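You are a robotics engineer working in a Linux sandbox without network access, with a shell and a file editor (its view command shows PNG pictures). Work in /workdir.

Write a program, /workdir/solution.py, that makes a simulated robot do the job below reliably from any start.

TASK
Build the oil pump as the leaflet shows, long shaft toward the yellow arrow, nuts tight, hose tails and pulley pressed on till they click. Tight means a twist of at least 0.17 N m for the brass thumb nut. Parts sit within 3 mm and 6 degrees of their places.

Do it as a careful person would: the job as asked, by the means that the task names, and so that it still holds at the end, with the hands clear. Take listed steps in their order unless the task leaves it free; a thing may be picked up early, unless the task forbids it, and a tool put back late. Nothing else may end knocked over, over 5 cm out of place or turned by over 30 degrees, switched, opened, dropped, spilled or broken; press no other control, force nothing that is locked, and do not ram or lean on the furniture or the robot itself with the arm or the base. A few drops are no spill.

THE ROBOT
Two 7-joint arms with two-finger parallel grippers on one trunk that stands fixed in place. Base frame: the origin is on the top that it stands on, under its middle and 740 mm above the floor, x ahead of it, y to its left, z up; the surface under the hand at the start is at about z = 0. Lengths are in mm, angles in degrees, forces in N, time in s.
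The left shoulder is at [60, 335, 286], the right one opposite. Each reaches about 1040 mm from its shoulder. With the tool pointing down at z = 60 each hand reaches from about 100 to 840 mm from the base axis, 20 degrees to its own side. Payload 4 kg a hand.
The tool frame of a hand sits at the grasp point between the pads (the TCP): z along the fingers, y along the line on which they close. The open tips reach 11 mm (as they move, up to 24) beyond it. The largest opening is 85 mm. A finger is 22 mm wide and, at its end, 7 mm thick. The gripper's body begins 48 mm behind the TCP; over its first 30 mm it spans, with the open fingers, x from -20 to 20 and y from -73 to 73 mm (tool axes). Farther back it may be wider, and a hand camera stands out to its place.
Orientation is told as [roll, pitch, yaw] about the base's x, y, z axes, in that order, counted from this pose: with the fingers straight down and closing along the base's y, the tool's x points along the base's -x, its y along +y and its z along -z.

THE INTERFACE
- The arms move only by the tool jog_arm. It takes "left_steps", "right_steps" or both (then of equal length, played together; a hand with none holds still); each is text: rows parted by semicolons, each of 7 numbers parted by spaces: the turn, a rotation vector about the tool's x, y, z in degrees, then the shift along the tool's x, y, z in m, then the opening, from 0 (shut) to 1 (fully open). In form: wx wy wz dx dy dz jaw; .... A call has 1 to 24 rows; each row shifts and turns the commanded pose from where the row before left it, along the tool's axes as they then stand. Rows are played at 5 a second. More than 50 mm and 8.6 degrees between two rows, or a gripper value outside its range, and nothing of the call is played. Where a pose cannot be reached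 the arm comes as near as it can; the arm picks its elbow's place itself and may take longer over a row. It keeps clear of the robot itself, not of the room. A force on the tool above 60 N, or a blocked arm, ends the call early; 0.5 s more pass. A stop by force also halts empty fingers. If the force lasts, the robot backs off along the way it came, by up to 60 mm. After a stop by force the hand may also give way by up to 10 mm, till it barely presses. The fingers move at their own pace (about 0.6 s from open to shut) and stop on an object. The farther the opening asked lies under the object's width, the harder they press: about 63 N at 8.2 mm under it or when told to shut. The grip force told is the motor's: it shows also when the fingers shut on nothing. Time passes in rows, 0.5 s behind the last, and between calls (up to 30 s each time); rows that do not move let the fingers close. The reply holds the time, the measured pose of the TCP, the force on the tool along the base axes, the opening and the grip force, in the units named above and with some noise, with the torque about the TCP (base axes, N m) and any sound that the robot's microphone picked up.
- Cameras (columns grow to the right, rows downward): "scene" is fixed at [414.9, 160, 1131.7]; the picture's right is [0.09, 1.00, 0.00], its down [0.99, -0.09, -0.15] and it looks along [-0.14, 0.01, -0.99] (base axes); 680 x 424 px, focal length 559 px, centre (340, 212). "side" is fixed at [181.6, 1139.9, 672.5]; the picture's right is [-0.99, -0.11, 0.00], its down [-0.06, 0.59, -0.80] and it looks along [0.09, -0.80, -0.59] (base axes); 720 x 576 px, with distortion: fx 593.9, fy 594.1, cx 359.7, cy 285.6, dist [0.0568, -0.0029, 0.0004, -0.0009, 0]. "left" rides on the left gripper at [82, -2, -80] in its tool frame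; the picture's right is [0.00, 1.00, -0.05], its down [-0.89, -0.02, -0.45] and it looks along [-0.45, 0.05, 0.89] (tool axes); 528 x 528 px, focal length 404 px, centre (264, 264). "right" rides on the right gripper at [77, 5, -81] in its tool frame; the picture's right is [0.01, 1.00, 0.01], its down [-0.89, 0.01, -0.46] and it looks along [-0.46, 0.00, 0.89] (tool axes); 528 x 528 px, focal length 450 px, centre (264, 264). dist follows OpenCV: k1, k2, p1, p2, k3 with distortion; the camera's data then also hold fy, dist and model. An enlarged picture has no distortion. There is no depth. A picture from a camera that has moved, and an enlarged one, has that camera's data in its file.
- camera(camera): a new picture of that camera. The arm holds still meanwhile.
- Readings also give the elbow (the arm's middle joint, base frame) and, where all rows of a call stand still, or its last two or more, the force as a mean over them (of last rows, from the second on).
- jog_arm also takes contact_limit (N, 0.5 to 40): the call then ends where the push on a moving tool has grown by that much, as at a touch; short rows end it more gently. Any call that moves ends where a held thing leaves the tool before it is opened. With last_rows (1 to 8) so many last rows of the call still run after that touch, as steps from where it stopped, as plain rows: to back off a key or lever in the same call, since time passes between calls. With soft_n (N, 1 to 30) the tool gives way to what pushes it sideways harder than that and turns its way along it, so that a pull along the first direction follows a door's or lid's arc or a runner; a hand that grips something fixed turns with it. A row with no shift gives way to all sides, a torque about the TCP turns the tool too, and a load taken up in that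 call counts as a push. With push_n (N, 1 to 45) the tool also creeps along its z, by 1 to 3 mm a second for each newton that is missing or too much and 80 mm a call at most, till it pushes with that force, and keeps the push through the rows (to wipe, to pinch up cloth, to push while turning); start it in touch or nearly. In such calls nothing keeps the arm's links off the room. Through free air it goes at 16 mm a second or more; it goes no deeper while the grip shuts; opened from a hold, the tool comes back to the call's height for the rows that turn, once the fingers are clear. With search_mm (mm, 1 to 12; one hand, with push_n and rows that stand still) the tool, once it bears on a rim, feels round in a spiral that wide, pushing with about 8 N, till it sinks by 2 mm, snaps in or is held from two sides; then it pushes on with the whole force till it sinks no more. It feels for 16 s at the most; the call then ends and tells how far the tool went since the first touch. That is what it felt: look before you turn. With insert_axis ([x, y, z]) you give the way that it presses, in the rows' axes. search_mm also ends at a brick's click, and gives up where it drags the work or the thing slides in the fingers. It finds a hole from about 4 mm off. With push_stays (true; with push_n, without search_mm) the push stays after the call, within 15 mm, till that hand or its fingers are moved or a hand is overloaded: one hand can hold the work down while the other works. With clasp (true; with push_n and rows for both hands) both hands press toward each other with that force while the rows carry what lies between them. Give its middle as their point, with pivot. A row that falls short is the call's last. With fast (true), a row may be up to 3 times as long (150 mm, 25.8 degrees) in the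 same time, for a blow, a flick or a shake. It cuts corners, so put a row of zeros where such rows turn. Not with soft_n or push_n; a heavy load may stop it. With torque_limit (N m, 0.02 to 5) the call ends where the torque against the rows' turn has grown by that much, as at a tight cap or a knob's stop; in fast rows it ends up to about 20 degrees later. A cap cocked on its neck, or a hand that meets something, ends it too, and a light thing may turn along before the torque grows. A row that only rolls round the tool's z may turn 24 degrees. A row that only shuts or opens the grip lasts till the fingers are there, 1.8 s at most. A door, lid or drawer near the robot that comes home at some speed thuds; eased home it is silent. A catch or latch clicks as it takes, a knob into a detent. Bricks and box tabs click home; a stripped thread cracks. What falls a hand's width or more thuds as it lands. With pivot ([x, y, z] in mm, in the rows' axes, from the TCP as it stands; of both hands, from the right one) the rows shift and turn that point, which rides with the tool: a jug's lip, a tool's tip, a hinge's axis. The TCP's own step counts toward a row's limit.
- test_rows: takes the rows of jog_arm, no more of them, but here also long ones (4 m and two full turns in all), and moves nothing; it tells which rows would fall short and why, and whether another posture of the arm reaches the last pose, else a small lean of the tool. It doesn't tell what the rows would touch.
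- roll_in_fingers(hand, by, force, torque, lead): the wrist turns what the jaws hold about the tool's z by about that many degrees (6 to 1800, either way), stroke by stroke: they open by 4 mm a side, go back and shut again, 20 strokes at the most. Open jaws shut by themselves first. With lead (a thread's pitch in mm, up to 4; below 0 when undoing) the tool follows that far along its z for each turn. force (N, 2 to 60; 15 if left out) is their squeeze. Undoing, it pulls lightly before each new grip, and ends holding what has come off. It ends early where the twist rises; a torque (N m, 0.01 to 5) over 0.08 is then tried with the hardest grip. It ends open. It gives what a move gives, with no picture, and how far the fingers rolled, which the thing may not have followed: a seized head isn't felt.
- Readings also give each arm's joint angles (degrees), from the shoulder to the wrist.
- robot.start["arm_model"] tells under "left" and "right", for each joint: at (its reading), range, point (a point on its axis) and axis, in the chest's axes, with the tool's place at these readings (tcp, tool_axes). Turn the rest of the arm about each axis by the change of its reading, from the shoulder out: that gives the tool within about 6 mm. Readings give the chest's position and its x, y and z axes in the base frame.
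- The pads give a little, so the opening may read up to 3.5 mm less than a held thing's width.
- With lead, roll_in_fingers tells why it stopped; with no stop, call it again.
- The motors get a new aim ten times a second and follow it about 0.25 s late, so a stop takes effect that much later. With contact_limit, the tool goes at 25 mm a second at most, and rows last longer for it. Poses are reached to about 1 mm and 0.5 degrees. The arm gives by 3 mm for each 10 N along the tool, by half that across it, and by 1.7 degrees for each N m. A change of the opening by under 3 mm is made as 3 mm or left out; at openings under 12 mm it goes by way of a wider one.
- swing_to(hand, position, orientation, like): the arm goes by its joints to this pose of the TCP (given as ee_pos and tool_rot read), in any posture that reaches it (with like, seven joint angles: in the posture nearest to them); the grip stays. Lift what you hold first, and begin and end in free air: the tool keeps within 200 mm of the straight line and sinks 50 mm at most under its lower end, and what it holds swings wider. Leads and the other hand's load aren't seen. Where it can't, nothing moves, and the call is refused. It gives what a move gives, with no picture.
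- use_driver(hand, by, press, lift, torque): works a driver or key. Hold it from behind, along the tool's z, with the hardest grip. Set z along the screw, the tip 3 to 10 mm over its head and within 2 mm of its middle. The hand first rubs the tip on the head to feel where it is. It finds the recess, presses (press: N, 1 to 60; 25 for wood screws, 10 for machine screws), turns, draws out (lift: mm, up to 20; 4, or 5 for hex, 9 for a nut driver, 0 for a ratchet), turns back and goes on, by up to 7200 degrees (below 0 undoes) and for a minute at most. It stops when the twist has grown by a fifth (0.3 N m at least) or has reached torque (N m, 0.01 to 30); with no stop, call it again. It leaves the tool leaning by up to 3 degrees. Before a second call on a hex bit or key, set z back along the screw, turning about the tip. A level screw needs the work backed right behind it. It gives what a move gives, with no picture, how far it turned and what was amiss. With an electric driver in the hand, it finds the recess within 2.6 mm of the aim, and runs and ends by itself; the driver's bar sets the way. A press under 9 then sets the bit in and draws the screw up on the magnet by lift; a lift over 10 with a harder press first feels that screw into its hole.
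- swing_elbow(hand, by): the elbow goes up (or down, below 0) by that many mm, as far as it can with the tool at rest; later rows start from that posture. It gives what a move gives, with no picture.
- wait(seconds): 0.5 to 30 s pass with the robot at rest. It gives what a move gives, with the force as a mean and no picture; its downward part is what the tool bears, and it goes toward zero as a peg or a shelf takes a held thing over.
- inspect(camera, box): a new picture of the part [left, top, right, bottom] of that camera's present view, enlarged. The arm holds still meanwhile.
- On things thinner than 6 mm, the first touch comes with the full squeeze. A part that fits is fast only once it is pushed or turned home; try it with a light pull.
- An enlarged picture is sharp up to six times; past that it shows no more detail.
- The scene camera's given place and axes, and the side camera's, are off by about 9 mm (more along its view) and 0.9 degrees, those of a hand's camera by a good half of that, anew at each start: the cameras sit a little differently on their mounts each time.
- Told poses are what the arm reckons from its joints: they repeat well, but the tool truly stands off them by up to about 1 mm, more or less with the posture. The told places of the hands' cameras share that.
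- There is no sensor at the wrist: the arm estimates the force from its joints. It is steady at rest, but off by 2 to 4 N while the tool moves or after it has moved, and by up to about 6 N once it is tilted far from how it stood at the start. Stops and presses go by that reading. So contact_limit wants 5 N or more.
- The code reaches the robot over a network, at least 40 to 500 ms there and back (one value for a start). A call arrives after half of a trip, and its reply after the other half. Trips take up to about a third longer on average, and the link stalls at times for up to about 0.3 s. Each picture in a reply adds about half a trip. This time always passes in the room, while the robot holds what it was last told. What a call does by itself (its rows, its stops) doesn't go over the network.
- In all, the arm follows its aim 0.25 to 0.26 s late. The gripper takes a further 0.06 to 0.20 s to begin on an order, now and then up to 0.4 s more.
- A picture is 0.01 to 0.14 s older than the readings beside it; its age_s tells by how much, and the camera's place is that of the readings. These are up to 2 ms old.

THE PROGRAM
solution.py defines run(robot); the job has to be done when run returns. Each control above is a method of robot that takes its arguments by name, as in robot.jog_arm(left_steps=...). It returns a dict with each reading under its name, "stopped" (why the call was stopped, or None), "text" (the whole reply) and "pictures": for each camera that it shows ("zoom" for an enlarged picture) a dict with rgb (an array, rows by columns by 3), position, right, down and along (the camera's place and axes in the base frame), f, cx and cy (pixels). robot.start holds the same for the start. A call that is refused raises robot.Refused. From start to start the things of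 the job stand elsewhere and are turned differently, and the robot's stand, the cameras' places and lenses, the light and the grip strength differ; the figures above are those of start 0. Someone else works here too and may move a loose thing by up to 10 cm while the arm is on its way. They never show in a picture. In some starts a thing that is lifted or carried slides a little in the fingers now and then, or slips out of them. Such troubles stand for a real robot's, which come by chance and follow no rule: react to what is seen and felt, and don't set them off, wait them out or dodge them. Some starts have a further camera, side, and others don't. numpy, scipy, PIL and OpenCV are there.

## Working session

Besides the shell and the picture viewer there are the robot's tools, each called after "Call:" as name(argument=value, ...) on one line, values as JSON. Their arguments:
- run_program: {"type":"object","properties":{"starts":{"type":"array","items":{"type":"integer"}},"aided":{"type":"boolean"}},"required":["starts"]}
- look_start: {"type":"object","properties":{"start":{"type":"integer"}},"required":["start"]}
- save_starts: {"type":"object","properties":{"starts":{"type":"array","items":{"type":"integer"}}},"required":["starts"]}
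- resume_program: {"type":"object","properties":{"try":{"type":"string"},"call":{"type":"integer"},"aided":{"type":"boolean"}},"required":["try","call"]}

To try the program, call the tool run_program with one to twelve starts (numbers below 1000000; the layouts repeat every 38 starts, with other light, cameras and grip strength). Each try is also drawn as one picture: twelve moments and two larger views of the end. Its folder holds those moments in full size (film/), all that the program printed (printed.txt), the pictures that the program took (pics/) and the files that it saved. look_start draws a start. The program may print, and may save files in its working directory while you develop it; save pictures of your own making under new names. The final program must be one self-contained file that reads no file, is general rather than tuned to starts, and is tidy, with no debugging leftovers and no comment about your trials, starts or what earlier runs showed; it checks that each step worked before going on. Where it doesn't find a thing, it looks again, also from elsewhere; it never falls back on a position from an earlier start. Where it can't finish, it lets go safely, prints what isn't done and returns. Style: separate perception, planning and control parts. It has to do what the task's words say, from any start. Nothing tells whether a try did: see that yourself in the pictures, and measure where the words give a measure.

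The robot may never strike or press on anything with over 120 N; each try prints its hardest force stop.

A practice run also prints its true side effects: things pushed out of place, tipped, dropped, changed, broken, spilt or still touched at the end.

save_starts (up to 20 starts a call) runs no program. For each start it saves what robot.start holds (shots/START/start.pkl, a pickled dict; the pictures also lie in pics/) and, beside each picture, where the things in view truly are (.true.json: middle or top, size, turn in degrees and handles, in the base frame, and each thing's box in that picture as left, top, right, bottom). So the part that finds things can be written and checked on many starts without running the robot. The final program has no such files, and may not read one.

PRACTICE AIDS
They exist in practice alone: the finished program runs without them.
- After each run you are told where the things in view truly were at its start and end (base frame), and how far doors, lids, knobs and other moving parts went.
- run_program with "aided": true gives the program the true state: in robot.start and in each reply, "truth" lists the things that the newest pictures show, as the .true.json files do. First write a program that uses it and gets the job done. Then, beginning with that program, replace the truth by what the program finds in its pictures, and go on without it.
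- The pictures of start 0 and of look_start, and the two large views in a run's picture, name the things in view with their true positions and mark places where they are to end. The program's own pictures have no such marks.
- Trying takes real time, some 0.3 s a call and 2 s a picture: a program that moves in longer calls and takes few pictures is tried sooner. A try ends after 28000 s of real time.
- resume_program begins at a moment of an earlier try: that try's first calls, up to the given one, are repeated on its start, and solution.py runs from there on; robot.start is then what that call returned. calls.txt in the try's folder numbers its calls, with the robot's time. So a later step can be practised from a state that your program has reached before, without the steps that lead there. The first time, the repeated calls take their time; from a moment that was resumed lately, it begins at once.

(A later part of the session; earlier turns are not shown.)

Call:
run_program(starts=[52,53,54,55,58,59,60,61,64,65,66,75])

```text
start 52: the program ran to its end; ended at 1458 s after 671 calls; force stops 0; side effects: none; picture: runs/024_start52/film.png
truly, at the start (base frame, mm): gear case middle [189.0, 384.0, 1.0], turned -86.0 degrees; pump cover middle [391.0, -72.0, 4.0], turned -92.0 degrees; long shaft gear middle [386.0, 61.0, 32.0], turned -51.0 degrees; short shaft gear middle [236.0, -507.0, 13.0], turned -62.0 degrees; bronze bush middle [219.0, 152.0, -2.0], turned 151.0 degrees; dowel pin middle [228.0, -375.0, 17.0], turned -123.0 degrees; bronze bush middle [439.0, -202.0, -2.0], turned 144.0 degrees; dowel pin middle [238.0, -416.0, 17.0], turned -137.0 degrees; hose tail middle [351.0, -196.0, -1.0], turned 75.0 degrees; hose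 tail middle [402.0, -472.0, -1.0], turned -85.0 degrees; brass thumb nut middle [176.0, -194.0, 1.0], turned 164.0 degrees; brass thumb nut middle [194.0, 222.0, 1.0], turned 178.0 degrees; brass thumb nut middle [95.0, -25.0, 1.0], turned 161.0 degrees; brass thumb nut middle [361.0, 131.0, 1.0], turned -29.0 degrees; belt pulley middle [406.0, -302.0, -1.0], turned -122.0 degrees; jerrycan cap middle [644.0, -585.0, 182.0], turned -41.0 degrees
truly, at the end (base frame, mm): gear case middle [276.0, -64.0, 33.0], turned -87.0 degrees; pump cover middle [276.0, -64.0, 54.0], turned -87.0 degrees; long shaft gear middle [276.0, -47.0, 52.0], turned -17.0 degrees; short shaft gear middle [277.0, -80.0, 33.0], turned 78.0 degrees; bronze bush middle [275.0, -47.0, 17.0], turned -133.0 degrees; dowel pin middle [279.0, -112.0, 30.0], turned -89.0 degrees; bronze bush middle [277.0, -80.0, 17.0], turned 18.0 degrees; dowel pin middle [274.0, -15.0, 30.0], turned -74.0 degrees; hose tail middle [246.0, -66.0, 64.0], turned 153.0 degrees; hose tail middle [306.0, -62.0, 64.0], turned 48.0 degrees; brass thumb nut middle [310.0, -108.0, 61.0], turned -14.0 degrees; brass thumb nut middle [305.0, -15.0, 61.0], turned 49.0 degrees; brass thumb nut middle [247.0, -112.0, 61.0], turned -42.0 degrees; brass thumb nut middle [242.0, -19.0, 61.0], turned -96.0 degrees; belt pulley middle [276.0, -47.0, 88.0], turned 47.0 degrees; jerrycan cap middle [644.0, -585.0, 182.0], turned -41.0 degrees
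Trying again: the pump cover had been mistaken.
The oil pump is built.

start 53: the program ran to its end; ended at 1459 s after 657 calls; force stops 0; side effects: none; picture: runs/024_start53/film.png
truly, at the start (base frame, mm): gear case middle [229.0, 211.0, 6.0], turned -79.0 degrees; pump cover middle [424.0, 288.0, 9.0], turned 170.0 degrees; long shaft gear middle [394.0, -96.0, 38.0], turned 30.0 degrees; short shaft gear middle [380.0, -200.0, 18.0], turned 169.0 degrees; bronze bush middle [428.0, 76.0, 3.0], turned 142.0 degrees; dowel pin middle [237.0, -279.0, 22.0], turned -92.0 degrees; bronze bush middle [127.0, -254.0, 3.0], turned 0.0 degrees; dowel pin middle [235.0, -322.0, 22.0], turned -92.0 degrees; hose tail middle [104.0, 9.0, 4.0], turned -65.0 degrees; hose tail middle [434.0, -238.0, 4.0], turned -79.0 degrees; brass thumb nut middle [221.0, -23.0, 6.0], turned -36.0 degrees; brass thumb nut middle [379.0, 398.0, 6.0], turned 0.0 degrees; brass thumb nut middle [193.0, 446.0, 6.0], turned -152.0 degrees; brass thumb nut middle [174.0, 368.0, 6.0], turned -111.0 degrees; belt pulley middle [392.0, -329.0, 4.0], turned 104.0 degrees; oil pump leaflet middle [579.0, -91.0, 120.0], turned -91.0 degrees
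truly, at the end (base frame, mm): gear case middle [296.0, 12.0, 39.0], turned -93.0 degrees; pump cover middle [297.0, 12.0, 61.0], turned -92.0 degrees; long shaft gear middle [297.0, 29.0, 58.0], turned 133.0 degrees; short shaft gear middle [296.0, -5.0, 38.0], turned -120.0 degrees; bronze bush middle [297.0, 30.0, 22.0], turned -159.0 degrees; dowel pin middle [298.0, 62.0, 36.0], turned -95.0 degrees; bronze bush middle [296.0, -5.0, 22.0], turned 72.0 degrees; dowel pin middle [294.0, -38.0, 36.0], turned -95.0 degrees; hose tail middle [266.0, 13.0, 71.0], turned -63.0 degrees; hose tail middle [327.0, 11.0, 71.0], turned 58.0 degrees; brass thumb nut middle [265.0, 61.0, 68.0], turned 6.0 degrees; brass thumb nut middle [327.0, -37.0, 68.0], turned 94.0 degrees; brass thumb nut middle [262.0, -34.0, 68.0], turned -137.0 degrees; brass thumb nut middle [331.0, 59.0, 68.0], turned -63.0 degrees; belt pulley middle [297.0, 29.0, 95.0], turned -64.0 degrees; jerrycan cap middle [587.0, -593.0, 186.0], turned -72.0 degrees
The oil pump is built.

start 54: the program ran to its end; ended at 1843 s after 667 calls; force stops 0; side effects: none; picture: runs/024_start54/film.png
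truly, at the start (base frame, mm): gear case middle [63.0, 145.0, 2.0], turned 22.0 degrees; pump cover middle [334.0, 194.0, 5.0], turned 175.0 degrees; long shaft gear middle [104.0, 31.0, 33.0], turned -104.0 degrees; short shaft gear middle [378.0, -106.0, 14.0], turned 85.0 degrees; bronze bush middle [90.0, -127.0, -1.0], turned 159.0 degrees; dowel pin middle [194.0, -283.0, 18.0], turned -100.0 degrees; bronze bush middle [373.0, 61.0, -1.0], turned -172.0 degrees; dowel pin middle [189.0, -325.0, 18.0], turned -163.0 degrees; hose tail middle [94.0, -211.0, 0.0], turned -80.0 degrees; hose tail middle [363.0, -292.0, 0.0], turned -88.0 degrees; brass thumb nut middle [201.0, 178.0, 2.0], turned 42.0 degrees; brass thumb nut middle [175.0, 19.0, 2.0], turned -54.0 degrees; brass thumb nut middle [160.0, 375.0, 2.0], turned 80.0 degrees; brass thumb nut middle [409.0, 295.0, 2.0], turned -162.0 degrees; belt pulley middle [338.0, -363.0, 0.0], turned -12.0 degrees; oil pump leaflet middle [546.0, -63.0, 122.0], turned -86.0 degrees
truly, at the end (base frame, mm): gear case middle [257.0, -12.0, 34.0], turned 84.0 degrees; pump cover middle [257.0, -12.0, 56.0], turned -96.0 degrees; long shaft gear middle [258.0, 5.0, 53.0], turned -65.0 degrees; short shaft gear middle [255.0, -28.0, 34.0], turned -145.0 degrees; bronze bush middle [255.0, -29.0, 18.0], turned 105.0 degrees; dowel pin middle [262.0, 37.0, 31.0], turned -151.0 degrees; bronze bush middle [258.0, 5.0, 18.0], turned -83.0 degrees; dowel pin middle [252.0, -60.0, 31.0], turned -98.0 degrees; hose tail middle [94.0, -211.0, 0.0], turned -80.0 degrees; hose tail middle [363.0, -292.0, 0.0], turned -88.0 degrees; brass thumb nut middle [293.0, 32.0, 63.0], turned 55.0 degrees; brass thumb nut middle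 [230.0, 38.0, 63.0], turned 16.0 degrees; brass thumb nut middle [284.0, -62.0, 63.0], turned -16.0 degrees; brass thumb nut middle [292.0, 56.0, 10.0], turned -83.0 degrees; belt pulley middle [338.0, -363.0, 0.0], turned -12.0 degrees; jerrycan cap middle [493.0, -577.0, 183.0], turned -83.0 degrees
Trying again: the gear case slipped out of the fingers.
Trying again: the brass thumb nut slipped out of the fingers.
Trying again: the brass thumb nut did not go home.
Trying again: the brass thumb nut slipped out of the fingers.
Trying again: the brass thumb nut had been mistaken.
Trying again: the brass thumb nut had been mistaken.
Trying again: no brass thumb nut was within reach.
Trying again: the brass thumb nut had been mistaken.
Trying again: no brass thumb nut was within reach.
Trying again: the brass thumb nut had been mistaken.
Trying again: no brass thumb nut was within reach.
Trying again: the brass thumb nut had been mistaken.
Trying again: no brass thumb nut was within reach.
Trying again: the brass thumb nut had been mistaken.
Trying again: no brass thumb nut was within reach.
Trying again: the brass thumb nut had been mistaken.
Stopped: the brass thumb nut had been mistaken 4

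start 55: the program ran to its end; ended at 2584 s after 1348 calls; force stops 0; side effects: none; picture: runs/024_start55/film.png
truly, at the start (base frame, mm): gear case middle [21.0, 199.0, 4.0], turned -148.0 degrees; pump cover middle [338.0, 487.0, 7.0], turned -58.0 degrees; long shaft gear middle [54.0, -151.0, 36.0], turned -13.0 degrees; short shaft gear middle [358.0, -50.0, 17.0], turned 5.0 degrees; bronze bush middle [91.0, -34.0, 1.0], turned 159.0 degrees; dowel pin middle [231.0, -258.0, 21.0], turned 55.0 degrees; bronze bush middle [376.0, -131.0, 1.0], turned -156.0 degrees; dowel pin middle [237.0, -301.0, 21.0], turned 162.0 degrees; hose tail middle [357.0, -271.0, 2.0], turned -114.0 degrees; hose tail middle [170.0, -415.0, 2.0], turned 134.0 degrees; brass thumb nut middle [263.0, 218.0, 4.0], turned -114.0 degrees; brass thumb nut middle [328.0, 91.0, 4.0], turned 8.0 degrees; brass thumb nut middle [202.0, 267.0, 4.0], turned -53.0 degrees; brass thumb nut middle [335.0, 308.0, 4.0], turned 1.0 degrees; belt pulley middle [483.0, -236.0, 2.0], turned 114.0 degrees; oil pump leaflet middle [567.0, 114.0, 136.0], turned -78.0 degrees
truly, at the end (base frame, mm): gear case middle [248.0, 12.0, 37.0], turned 97.0 degrees; pump cover middle [248.0, 12.0, 60.0], turned -84.0 degrees; long shaft gear middle [246.0, 29.0, 57.0], turned 128.0 degrees; short shaft gear middle [250.0, -5.0, 37.0], turned 12.0 degrees; bronze bush middle [250.0, -5.0, 20.0], turned 168.0 degrees; dowel pin middle [242.0, 63.0, 34.0], turned 10.0 degrees; bronze bush middle [246.0, 29.0, 20.0], turned -97.0 degrees; dowel pin middle [254.0, -38.0, 34.0], turned 124.0 degrees; hose tail middle [217.0, 8.0, 70.0], turned 26.0 degrees; hose tail middle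 [279.0, 15.0, 70.0], turned -39.0 degrees; brass thumb nut middle [286.0, -33.0, 67.0], turned 20.0 degrees; brass thumb nut middle [210.0, 57.0, 67.0], turned -138.0 degrees; brass thumb nut middle [220.0, -40.0, 67.0], turned 97.0 degrees; brass thumb nut middle [275.0, 64.0, 67.0], turned -172.0 degrees; belt pulley middle [246.0, 29.0, 95.0], turned 145.0 degrees; jerrycan cap middle [654.0, -524.0, 184.0], turned -103.0 degrees
Trying again: the long shaft gear slipped out of the fingers.
Trying again: no long shaft gear was found.
Trying again: no long shaft gear was found.
Trying again: no long shaft gear was found.
Trying again: no long shaft gear was found.
Trying again: no long shaft gear was found.
Trying again: no long shaft gear was found.
The oil pump is built.

start 58: the program ran to its end; ended at 1716 s after 690 calls; force stops 0; side effects: none; picture: runs/024_start58/film.png
truly, at the start (base frame, mm): gear case middle [418.0, 205.0, 8.0], turned 47.0 degrees; pump cover middle [234.0, 329.0, 11.0], turned -85.0 degrees; long shaft gear middle [454.0, -407.0, 40.0], turned 106.0 degrees; short shaft gear middle [83.0, -64.0, 21.0], turned 111.0 degrees; bronze bush middle [402.0, -215.0, 5.0], turned 27.0 degrees; dowel pin middle [237.0, -291.0, 24.0], turned 89.0 degrees; bronze bush middle [56.0, -238.0, 5.0], turned -131.0 degrees; dowel pin middle [231.0, -334.0, 24.0], turned -54.0 degrees; hose tail middle [169.0, 18.0, 6.0], turned 39.0 degrees; hose tail middle [368.0, -156.0, 6.0], turned -178.0 degrees; brass thumb nut middle [115.0, 152.0, 8.0], turned 68.0 degrees; brass thumb nut middle [249.0, 138.0, 8.0], turned -76.0 degrees; brass thumb nut middle [410.0, -278.0, 8.0], turned -127.0 degrees; brass thumb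 nut middle [266.0, 490.0, 8.0], turned 132.0 degrees; belt pulley middle [413.0, 364.0, 6.0], turned 103.0 degrees; oil pump leaflet middle [626.0, -50.0, 135.0], turned -104.0 degrees
truly, at the end (base frame, mm): gear case middle [308.0, -6.0, 41.0], turned -96.0 degrees; pump cover middle [308.0, -7.0, 64.0], turned -97.0 degrees; long shaft gear middle [310.0, 11.0, 61.0], turned 129.0 degrees; short shaft gear middle [306.0, -24.0, 41.0], turned 164.0 degrees; bronze bush middle [310.0, 11.0, 24.0], turned 126.0 degrees; dowel pin middle [313.0, 44.0, 38.0], turned 113.0 degrees; bronze bush middle [306.0, -24.0, 24.0], turned -49.0 degrees; dowel pin middle [302.0, -57.0, 38.0], turned -76.0 degrees; hose tail middle [339.0, -10.0, 74.0], turned 53.0 degrees; hose tail middle [277.0, -3.0, 74.0], turned 24.0 degrees; brass thumb nut middle [346.0, 39.0, 71.0], turned -14.0 degrees; brass thumb nut middle [280.0, 46.0, 71.0], turned -106.0 degrees; brass thumb nut middle [336.0, -59.0, 71.0], turned 68.0 degrees; brass thumb nut middle [269.0, -51.0, 71.0], turned -63.0 degrees; belt pulley middle [310.0, 11.0, 99.0], turned 83.0 degrees; jerrycan cap middle [616.0, -662.0, 188.0], turned -52.0 degrees
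The oil pump is built.

start 59: the program ran to its end; ended at 1335 s after 647 calls; force stops 0; side effects: none; picture: runs/024_start59/film.png
truly, at the start (base frame, mm): gear case middle [430.0, 237.0, 7.0], turned -45.0 degrees; pump cover middle [192.0, 197.0, 10.0], turned -4.0 degrees; long shaft gear middle [405.0, -58.0, 40.0], turned 172.0 degrees; short shaft gear middle [341.0, -322.0, 20.0], turned -68.0 degrees; bronze bush middle [402.0, 394.0, 3.0], turned 87.0 degrees; dowel pin middle [206.0, -222.0, 24.0], turned -129.0 degrees; bronze bush middle [433.0, -168.0, 3.0], turned -177.0 degrees; dowel pin middle [213.0, -266.0, 24.0], turned 33.0 degrees; hose tail middle [240.0, 62.0, 5.0], turned -157.0 degrees; hose tail middle [380.0, -138.0, 5.0], turned -101.0 degrees; brass thumb nut middle [452.0, 403.0, 7.0], turned 21.0 degrees; brass thumb nut middle [432.0, 484.0, 7.0], turned 119.0 degrees; brass thumb nut middle [53.0, -119.0, 7.0], turned 102.0 degrees; brass thumb nut middle [152.0, 303.0, 7.0], turned 44.0 degrees; belt pulley middle [424.0, 60.0, 5.0], turned 177.0 degrees; oil pump leaflet middle [623.0, 71.0, 123.0], turned -108.0 degrees
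truly, at the end (base frame, mm): gear case middle [320.0, 104.0, 41.0], turned -97.0 degrees; pump cover middle [320.0, 103.0, 64.0], turned -97.0 degrees; long shaft gear middle [322.0, 121.0, 61.0], turned -104.0 degrees; bronze bush middle [318.0, 86.0, 23.0], turned 21.0 degrees; dowel pin middle [326.0, 155.0, 38.0], turned -120.0 degrees; bronze bush middle [322.0, 121.0, 23.0], turned 158.0 degrees; dowel pin middle [314.0, 52.0, 38.0], turned 26.0 degrees; hose tail middle [352.0, 99.0, 74.0], turned 113.0 degrees; hose tail middle [288.0, 107.0, 74.0], turned 128.0 degrees; brass thumb nut middle [348.0, 50.0, 71.0], turned 81.0 degrees; brass thumb nut middle [292.0, 157.0, 71.0], turned -134.0 degrees; brass thumb nut middle [360.0, 149.0, 71.0], turned -91.0 degrees; brass thumb nut middle [280.0, 58.0, 71.0], turned -135.0 degrees; belt pulley middle [322.0, 121.0, 100.0], turned -112.0 degrees; small jerrycan middle [637.0, -524.0, 106.0], turned -98.0 degrees
Trying again: the bronze bush was not gripped.
Trying again: the hose tail slipped out of the fingers.
The oil pump is built.

start 60: the program ran to its end; ended at 2197 s after 1004 calls; force stops 0; side effects: none; picture: runs/024_start60/film.png
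truly, at the start (base frame, mm): gear case middle [384.0, 162.0, 10.0], turned -153.0 degrees; pump cover middle [508.0, 275.0, 12.0], turned 101.0 degrees; long shaft gear middle [429.0, -228.0, 42.0], turned 122.0 degrees; short shaft gear middle [211.0, -121.0, 22.0], turned 14.0 degrees; bronze bush middle [300.0, 249.0, 7.0], turned 153.0 degrees; dowel pin middle [161.0, -349.0, 26.0], turned 147.0 degrees; bronze bush middle [448.0, -98.0, 7.0], turned 175.0 degrees; dowel pin middle [157.0, -392.0, 26.0], turned -142.0 degrees; hose tail middle [303.0, -347.0, 8.0], turned -161.0 degrees; hose tail middle [286.0, -273.0, 8.0], turned 70.0 degrees; brass thumb nut middle [474.0, -14.0, 10.0], turned -9.0 degrees; brass thumb nut middle [145.0, 2.0, 10.0], turned -89.0 degrees; brass thumb nut middle [209.0, 316.0, 10.0], turned -126.0 degrees; brass thumb nut middle [402.0, 26.0, 10.0], turned -50.0 degrees; belt pulley middle [439.0, -424.0, 8.0], turned 20.0 degrees; oil pump leaflet middle [629.0, -29.0, 131.0], turned -85.0 degrees
truly, at the end (base frame, mm): gear case middle [300.0, -53.0, 43.0], turned 91.0 degrees; pump cover middle [300.0, -53.0, 65.0], turned -89.0 degrees; long shaft gear middle [300.0, -35.0, 62.0], turned -130.0 degrees; short shaft gear middle [301.0, -70.0, 42.0], turned -101.0 degrees; bronze bush middle [301.0, -70.0, 26.0], turned -105.0 degrees; dowel pin middle [302.0, -103.0, 40.0], turned -132.0 degrees; bronze bush middle [300.0, -35.0, 26.0], turned 180.0 degrees; dowel pin middle [299.0, -3.0, 40.0], turned 73.0 degrees; hose tail middle [331.0, -52.0, 75.0], turned 46.0 degrees; hose tail middle [269.0, -54.0, 75.0], turned -164.0 degrees; brass thumb nut middle [269.0, -102.0, 72.0], turned 10.0 degrees; brass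 thumb nut middle [334.0, -100.0, 72.0], turned -72.0 degrees; brass thumb nut middle [332.0, -4.0, 72.0], turned 41.0 degrees; brass thumb nut middle [267.0, -5.0, 72.0], turned 158.0 degrees; belt pulley middle [300.0, -35.0, 100.0], turned 116.0 degrees; jerrycan cap middle [661.0, -546.0, 190.0], turned -119.0 degrees
Trying again: the dowel pin did not go home.
Trying again: the dowel pin was not gripped.
Trying again: the dowel pin did not go home.
Trying again: the dowel pin was not gripped.
Trying again: the dowel pin was not where it had been.
Trying again: the dowel pin did not go home.
Trying again: the dowel pin was not gripped.
The oil pump is built.

start 61: the program ran to its end; ended at 1507 s after 626 calls; force stops 0; side effects: none; picture: runs/024_start61/film.png
truly, at the start (base frame, mm): gear case middle [346.0, 257.0, 8.0], turned 137.0 degrees; pump cover middle [286.0, 424.0, 11.0], turned 92.0 degrees; long shaft gear middle [213.0, -95.0, 40.0], turned 90.0 degrees; short shaft gear middle [450.0, -353.0, 21.0], turned 86.0 degrees; bronze bush middle [305.0, -230.0, 5.0], turned 4.0 degrees; dowel pin middle [333.0, -449.0, 24.0], turned 15.0 degrees; bronze bush middle [431.0, -255.0, 5.0], turned -138.0 degrees; dowel pin middle [351.0, -489.0, 24.0], turned 43.0 degrees; hose tail middle [438.0, -212.0, 6.0], turned -171.0 degrees; hose tail middle [229.0, -207.0, 6.0], turned 1.0 degrees; brass thumb nut middle [286.0, 125.0, 9.0], turned -29.0 degrees; brass thumb nut middle [144.0, 231.0, 9.0], turned 149.0 degrees; brass thumb nut middle [235.0, 259.0, 9.0], turned -133.0 degrees; brass thumb nut middle [392.0, 36.0, 9.0], turned -180.0 degrees; belt pulley middle [543.0, -310.0, 6.0], turned -149.0 degrees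; oil pump leaflet middle [613.0, 19.0, 128.0], turned -81.0 degrees
truly, at the end (base frame, mm): gear case middle [316.0, -90.0, 41.0], turned -87.0 degrees; pump cover middle [316.0, -90.0, 63.0], turned -87.0 degrees; long shaft gear middle [315.0, -72.0, 60.0], turned 68.0 degrees; short shaft gear middle [318.0, -107.0, 41.0], turned 102.0 degrees; bronze bush middle [316.0, -72.0, 24.0], turned -119.0 degrees; dowel pin middle [319.0, -140.0, 38.0], turned 102.0 degrees; bronze bush middle [317.0, -107.0, 24.0], turned -106.0 degrees; dowel pin middle [314.0, -40.0, 38.0], turned 150.0 degrees; hose tail middle [286.0, -92.0, 73.0], turned 152.0 degrees; hose tail middle [347.0, -88.0, 73.0], turned -57.0 degrees; brass thumb nut middle [351.0, -136.0, 70.0], turned 2.0 degrees; brass thumb nut middle [286.0, -139.0, 70.0], turned -139.0 degrees; brass thumb nut middle [347.0, -41.0, 70.0], turned -149.0 degrees; brass thumb nut middle [282.0, -44.0, 70.0], turned -81.0 degrees; belt pulley middle [315.0, -72.0, 98.0], turned -42.0 degrees; parts block middle [336.0, -401.0, 7.0], turned -66.0 degrees
Trying again: the brass thumb nut was not gripped.
Trying again: the hose tail slipped out of the fingers.
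The oil pump is built.

start 64: the program ran to its end; ended at 1633 s after 660 calls; force stops 0; side effects: none; picture: runs/024_start64/film.png
truly, at the start (base frame, mm): gear case middle [315.0, 505.0, 0.0], turned -80.0 degrees; pump cover middle [524.0, 337.0, 3.0], turned -116.0 degrees; long shaft gear middle [415.0, 105.0, 32.0], turned -6.0 degrees; short shaft gear middle [464.0, -276.0, 13.0], turned -50.0 degrees; bronze bush middle [390.0, -199.0, -3.0], turned -20.0 degrees; dowel pin middle [272.0, -244.0, 16.0], turned 86.0 degrees; bronze bush middle [190.0, -66.0, -3.0], turned 168.0 degrees; dowel pin middle [276.0, -287.0, 16.0], turned -162.0 degrees; hose tail middle [274.0, -402.0, -1.0], turned 88.0 degrees; hose tail middle [390.0, -126.0, -1.0], turned 68.0 degrees; brass thumb nut middle [298.0, 223.0, 1.0], turned -180.0 degrees; brass thumb nut middle [250.0, 210.0, 1.0], turned -173.0 degrees; brass thumb nut middle [157.0, 402.0, 1.0], turned 162.0 degrees; brass thumb nut middle [236.0, 374.0, 1.0], turned 36.0 degrees; belt pulley middle [137.0, -187.0, -2.0], turned -157.0 degrees; oil pump leaflet middle [593.0, 43.0, 123.0], turned -80.0 degrees
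truly, at the end (base frame, mm): gear case middle [293.0, 26.0, 33.0], turned -87.0 degrees; pump cover middle [292.0, 26.0, 55.0], turned -87.0 degrees; long shaft gear middle [292.0, 43.0, 52.0], turned 57.0 degrees; short shaft gear middle [294.0, 9.0, 33.0], turned 40.0 degrees; bronze bush middle [292.0, 43.0, 16.0], turned -104.0 degrees; dowel pin middle [290.0, 76.0, 30.0], turned 59.0 degrees; bronze bush middle [294.0, 9.0, 16.0], turned 96.0 degrees; dowel pin middle [295.0, -24.0, 30.0], turned 155.0 degrees; hose tail middle [262.0, 24.0, 65.0], turned 33.0 degrees; hose tail middle [323.0, 28.0, 65.0], turned 78.0 degrees; brass thumb nut middle [257.0, 72.0, 62.0], turned -21.0 degrees; brass thumb nut middle [328.0, -20.0, 62.0], turned 161.0 degrees; brass thumb nut middle [263.0, -24.0, 62.0], turned -26.0 degrees; brass thumb nut middle [322.0, 76.0, 62.0], turned -72.0 degrees; belt pulley middle [292.0, 43.0, 90.0], turned 176.0 degrees; parts block middle [290.0, -198.0, -1.0], turned -84.0 degrees
The oil pump is built.

start 65: the program ran to its end; ended at 1635 s after 734 calls; force stops 0; side effects: none; picture: runs/024_start65/film.png
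truly, at the start (base frame, mm): gear case middle [439.0, 231.0, 1.0], turned -14.0 degrees; pump cover middle [264.0, 165.0, 4.0], turned 7.0 degrees; long shaft gear middle [473.0, -402.0, 33.0], turned 91.0 degrees; short shaft gear middle [328.0, -473.0, 13.0], turned -147.0 degrees; bronze bush middle [400.0, 139.0, -2.0], turned 149.0 degrees; dowel pin middle [235.0, -307.0, 17.0], turned 32.0 degrees; bronze bush middle [459.0, -314.0, -2.0], turned -46.0 degrees; dowel pin middle [227.0, -350.0, 17.0], turned -36.0 degrees; hose tail middle [379.0, -97.0, -1.0], turned 54.0 degrees; hose tail middle [65.0, -236.0, -1.0], turned -167.0 degrees; brass thumb nut middle [146.0, 52.0, 1.0], turned 106.0 degrees; brass thumb nut middle [318.0, 319.0, 1.0], turned 125.0 degrees; brass thumb nut middle [393.0, 55.0, 1.0], turned 79.0 degrees; brass thumb nut middle [429.0, 410.0, 1.0], turned 135.0 degrees; belt pulley middle [408.0, -30.0, -1.0], turned 157.0 degrees; jerrycan cap middle [565.0, -640.0, 181.0], turned -80.0 degrees
truly, at the end (base frame, mm): gear case middle [301.0, -33.0, 34.0], turned -97.0 degrees; pump cover middle [301.0, -33.0, 57.0], turned -97.0 degrees; long shaft gear middle [303.0, -16.0, 54.0], turned -81.0 degrees; short shaft gear middle [299.0, -51.0, 34.0], turned -24.0 degrees; bronze bush middle [303.0, -16.0, 17.0], turned 50.0 degrees; dowel pin middle [307.0, 17.0, 31.0], turned 9.0 degrees; bronze bush middle [299.0, -51.0, 17.0], turned 52.0 degrees; dowel pin middle [295.0, -84.0, 32.0], turned 2.0 degrees; hose tail middle [270.0, -29.0, 67.0], turned -157.0 degrees; hose tail middle [332.0, -37.0, 67.0], turned -20.0 degrees; brass thumb nut middle [340.0, 11.0, 64.0], turned 81.0 degrees; brass thumb nut middle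 [262.0, -78.0, 64.0], turned 72.0 degrees; brass thumb nut middle [274.0, 19.0, 64.0], turned 46.0 degrees; brass thumb nut middle [328.0, -86.0, 64.0], turned 86.0 degrees; belt pulley middle [303.0, -16.0, 92.0], turned 135.0 degrees; jerrycan cap middle [565.0, -640.0, 181.0], turned -80.0 degrees
Trying again: the brass thumb nut was not gripped.
The oil pump is built.

start 66: the program ran to its end; ended at 1366 s after 641 calls; force stops 0; side effects: none; picture: runs/024_start66/film.png
truly, at the start (base frame, mm): gear case middle [362.0, 126.0, 5.0], turned 146.0 degrees; pump cover middle [389.0, 299.0, 7.0], turned -87.0 degrees; long shaft gear middle [168.0, -179.0, 36.0], turned 133.0 degrees; short shaft gear middle [177.0, -70.0, 17.0], turned -19.0 degrees; bronze bush middle [386.0, -347.0, 1.0], turned -93.0 degrees; dowel pin middle [238.0, -397.0, 21.0], turned 71.0 degrees; bronze bush middle [247.0, 33.0, 1.0], turned 25.0 degrees; dowel pin middle [235.0, -441.0, 21.0], turned -90.0 degrees; hose tail middle [384.0, -72.0, 3.0], turned 32.0 degrees; hose tail middle [409.0, -202.0, 3.0], turned 42.0 degrees; brass thumb nut middle [180.0, 93.0, 5.0], turned 23.0 degrees; brass thumb nut middle [261.0, 229.0, 5.0], turned -107.0 degrees; brass thumb nut middle [188.0, -21.0, 5.0], turned -160.0 degrees; brass thumb nut middle [379.0, -438.0, 5.0], turned 22.0 degrees; belt pulley middle [164.0, -525.0, 2.0], turned 38.0 degrees; oil pump leaflet middle [583.0, -112.0, 137.0], turned -87.0 degrees
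truly, at the end (base frame, mm): gear case middle [288.0, -88.0, 37.0], turned 92.0 degrees; pump cover middle [288.0, -88.0, 60.0], turned -88.0 degrees; long shaft gear middle [288.0, -70.0, 57.0], turned 105.0 degrees; short shaft gear middle [289.0, -105.0, 37.0], turned -47.0 degrees; bronze bush middle [289.0, -105.0, 21.0], turned 94.0 degrees; dowel pin middle [290.0, -138.0, 34.0], turned 132.0 degrees; bronze bush middle [288.0, -70.0, 21.0], turned 52.0 degrees; dowel pin middle [286.0, -37.0, 34.0], turned 16.0 degrees; hose tail middle [257.0, -89.0, 70.0], turned -43.0 degrees; hose tail middle [319.0, -86.0, 70.0], turned -57.0 degrees; brass thumb nut middle [323.0, -135.0, 67.0], turned -161.0 degrees; brass thumb nut middle [257.0, -137.0, 67.0], turned -10.0 degrees; brass thumb nut middle [253.0, -41.0, 67.0], turned -139.0 degrees; brass thumb nut middle [319.0, -38.0, 67.0], turned 153.0 degrees; belt pulley middle [288.0, -70.0, 95.0], turned 145.0 degrees; jerrycan cap middle [630.0, -654.0, 185.0], turned -50.0 degrees
The oil pump is built.

start 75: the program ran to its end; ended at 2036 s after 801 calls; force stops 0; side effects: none; picture: runs/024_start75/film.png
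truly, at the start (base frame, mm): gear case middle [151.0, 66.0, 8.0], turned -71.0 degrees; pump cover middle [306.0, 206.0, 11.0], turned -137.0 degrees; long shaft gear middle [190.0, -415.0, 39.0], turned 158.0 degrees; short shaft gear middle [405.0, -236.0, 20.0], turned -80.0 degrees; bronze bush middle [359.0, -342.0, 5.0], turned -153.0 degrees; dowel pin middle [225.0, -273.0, 24.0], turned -41.0 degrees; bronze bush middle [356.0, -48.0, 5.0], turned 0.0 degrees; dowel pin middle [222.0, -315.0, 24.0], turned 167.0 degrees; hose tail middle [158.0, -124.0, 6.0], turned -154.0 degrees; hose tail middle [270.0, -94.0, 6.0], turned 124.0 degrees; brass thumb nut middle [403.0, 367.0, 8.0], turned 27.0 degrees; brass thumb nut middle [34.0, 257.0, 8.0], turned 66.0 degrees; brass thumb nut middle [75.0, -245.0, 8.0], turned 61.0 degrees; brass thumb nut middle [239.0, 478.0, 8.0], turned -144.0 degrees; belt pulley middle [267.0, 362.0, 6.0], turned -132.0 degrees; jerrycan cap middle [519.0, -515.0, 189.0], turned -84.0 degrees
truly, at the end (base frame, mm): gear case middle [267.0, 30.0, 40.0], turned -93.0 degrees; pump cover middle [267.0, 30.0, 62.0], turned -93.0 degrees; long shaft gear middle [268.0, 46.0, 59.0], turned 111.0 degrees; short shaft gear middle [266.0, 13.0, 40.0], turned 10.0 degrees; bronze bush middle [268.0, 46.0, 24.0], turned -41.0 degrees; dowel pin middle [270.0, 78.0, 37.0], turned 30.0 degrees; bronze bush middle [266.0, 13.0, 24.0], turned 42.0 degrees; dowel pin middle [265.0, -19.0, 37.0], turned 76.0 degrees; hose tail middle [237.0, 31.0, 71.0], turned -152.0 degrees; hose tail middle [297.0, 28.0, 71.0], turned 57.0 degrees; brass thumb nut middle [238.0, 78.0, 69.0], turned 157.0 degrees; brass thumb nut middle [302.0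, 75.0, 69.0], turned 122.0 degrees; brass thumb nut middle [297.0, -19.0, 69.0], turned 21.0 degrees; brass thumb nut middle [234.0, -16.0, 69.0], turned 40.0 degrees; belt pulley middle [268.0, 46.0, 95.0], turned 165.0 degrees; jerrycan cap middle [519.0, -515.0, 189.0], turned -84.0 degrees
Trying again: the brass thumb nut slipped out of the fingers.
Trying again: the brass thumb nut had been mistaken.
The oil pump is built.
```

```bash
cd /workdir; ls; ls runs | tail -20; wc -l src/*.py; cat lg.sh hl.sh
```

```text
build.py
calls.pkl
core.py
dev
ed.py
hl.sh
lg.sh
log.txt
m.py
mont.py
pics
runs
shots
solution.py
src
start0
truthlib.py
v
019_start25
019_start3
019_start31
019_start5
020_start44
020_start46
020_start47
020_start50
024_start52
024_start53
024_start54
024_start55
024_start58
024_start59
024_start60
024_start61
024_start64
024_start65
024_start66
024_start75
   119 src/00_head.py
   170 src/10_shape.py
   286 src/15_parts.py
   174 src/20_view.py
    97 src/22_bench.py
   143 src/25_fit.py
   179 src/28_measure.py
   174 src/30_detect.py
   102 src/40_kin.py
    72 src/45_path.py
   459 src/50_plan.py
   216 src/60_arm.py
   154 src/70_cell.py
   389 src/80_job.py
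  2734 total
#!/bin/bash
# lg.sh run_dir from to  -> log lines by call number
awk -v a=$2 -v b=$3 '{n=substr($2,2)+0; if ($2 ~ /^#/ && n>=a && n<=b) {$1=""; print}}' runs/$1/log.txt | grep -v HOOK | sed -e 's/, /,/g' -e "s/'//g" -e 's/ q3 [-0-9.]*//' -e 's/contact_limit/cl/' | cut -c1-${4:-330}
#!/bin/bash
# high-level log lines
grep '^[0-9]* #' runs/$1/log.txt | grep -v '^[0-9]* #[0-9]*    ' | grep -v -e HOOK -e ' found ' | cut -d' ' -f2- | tr -s ' ' | sed -e 's/\[ /[/g' -e 's/ \]/]/g' -e 's/score/s/' | cut -c1-${2:-150}
```

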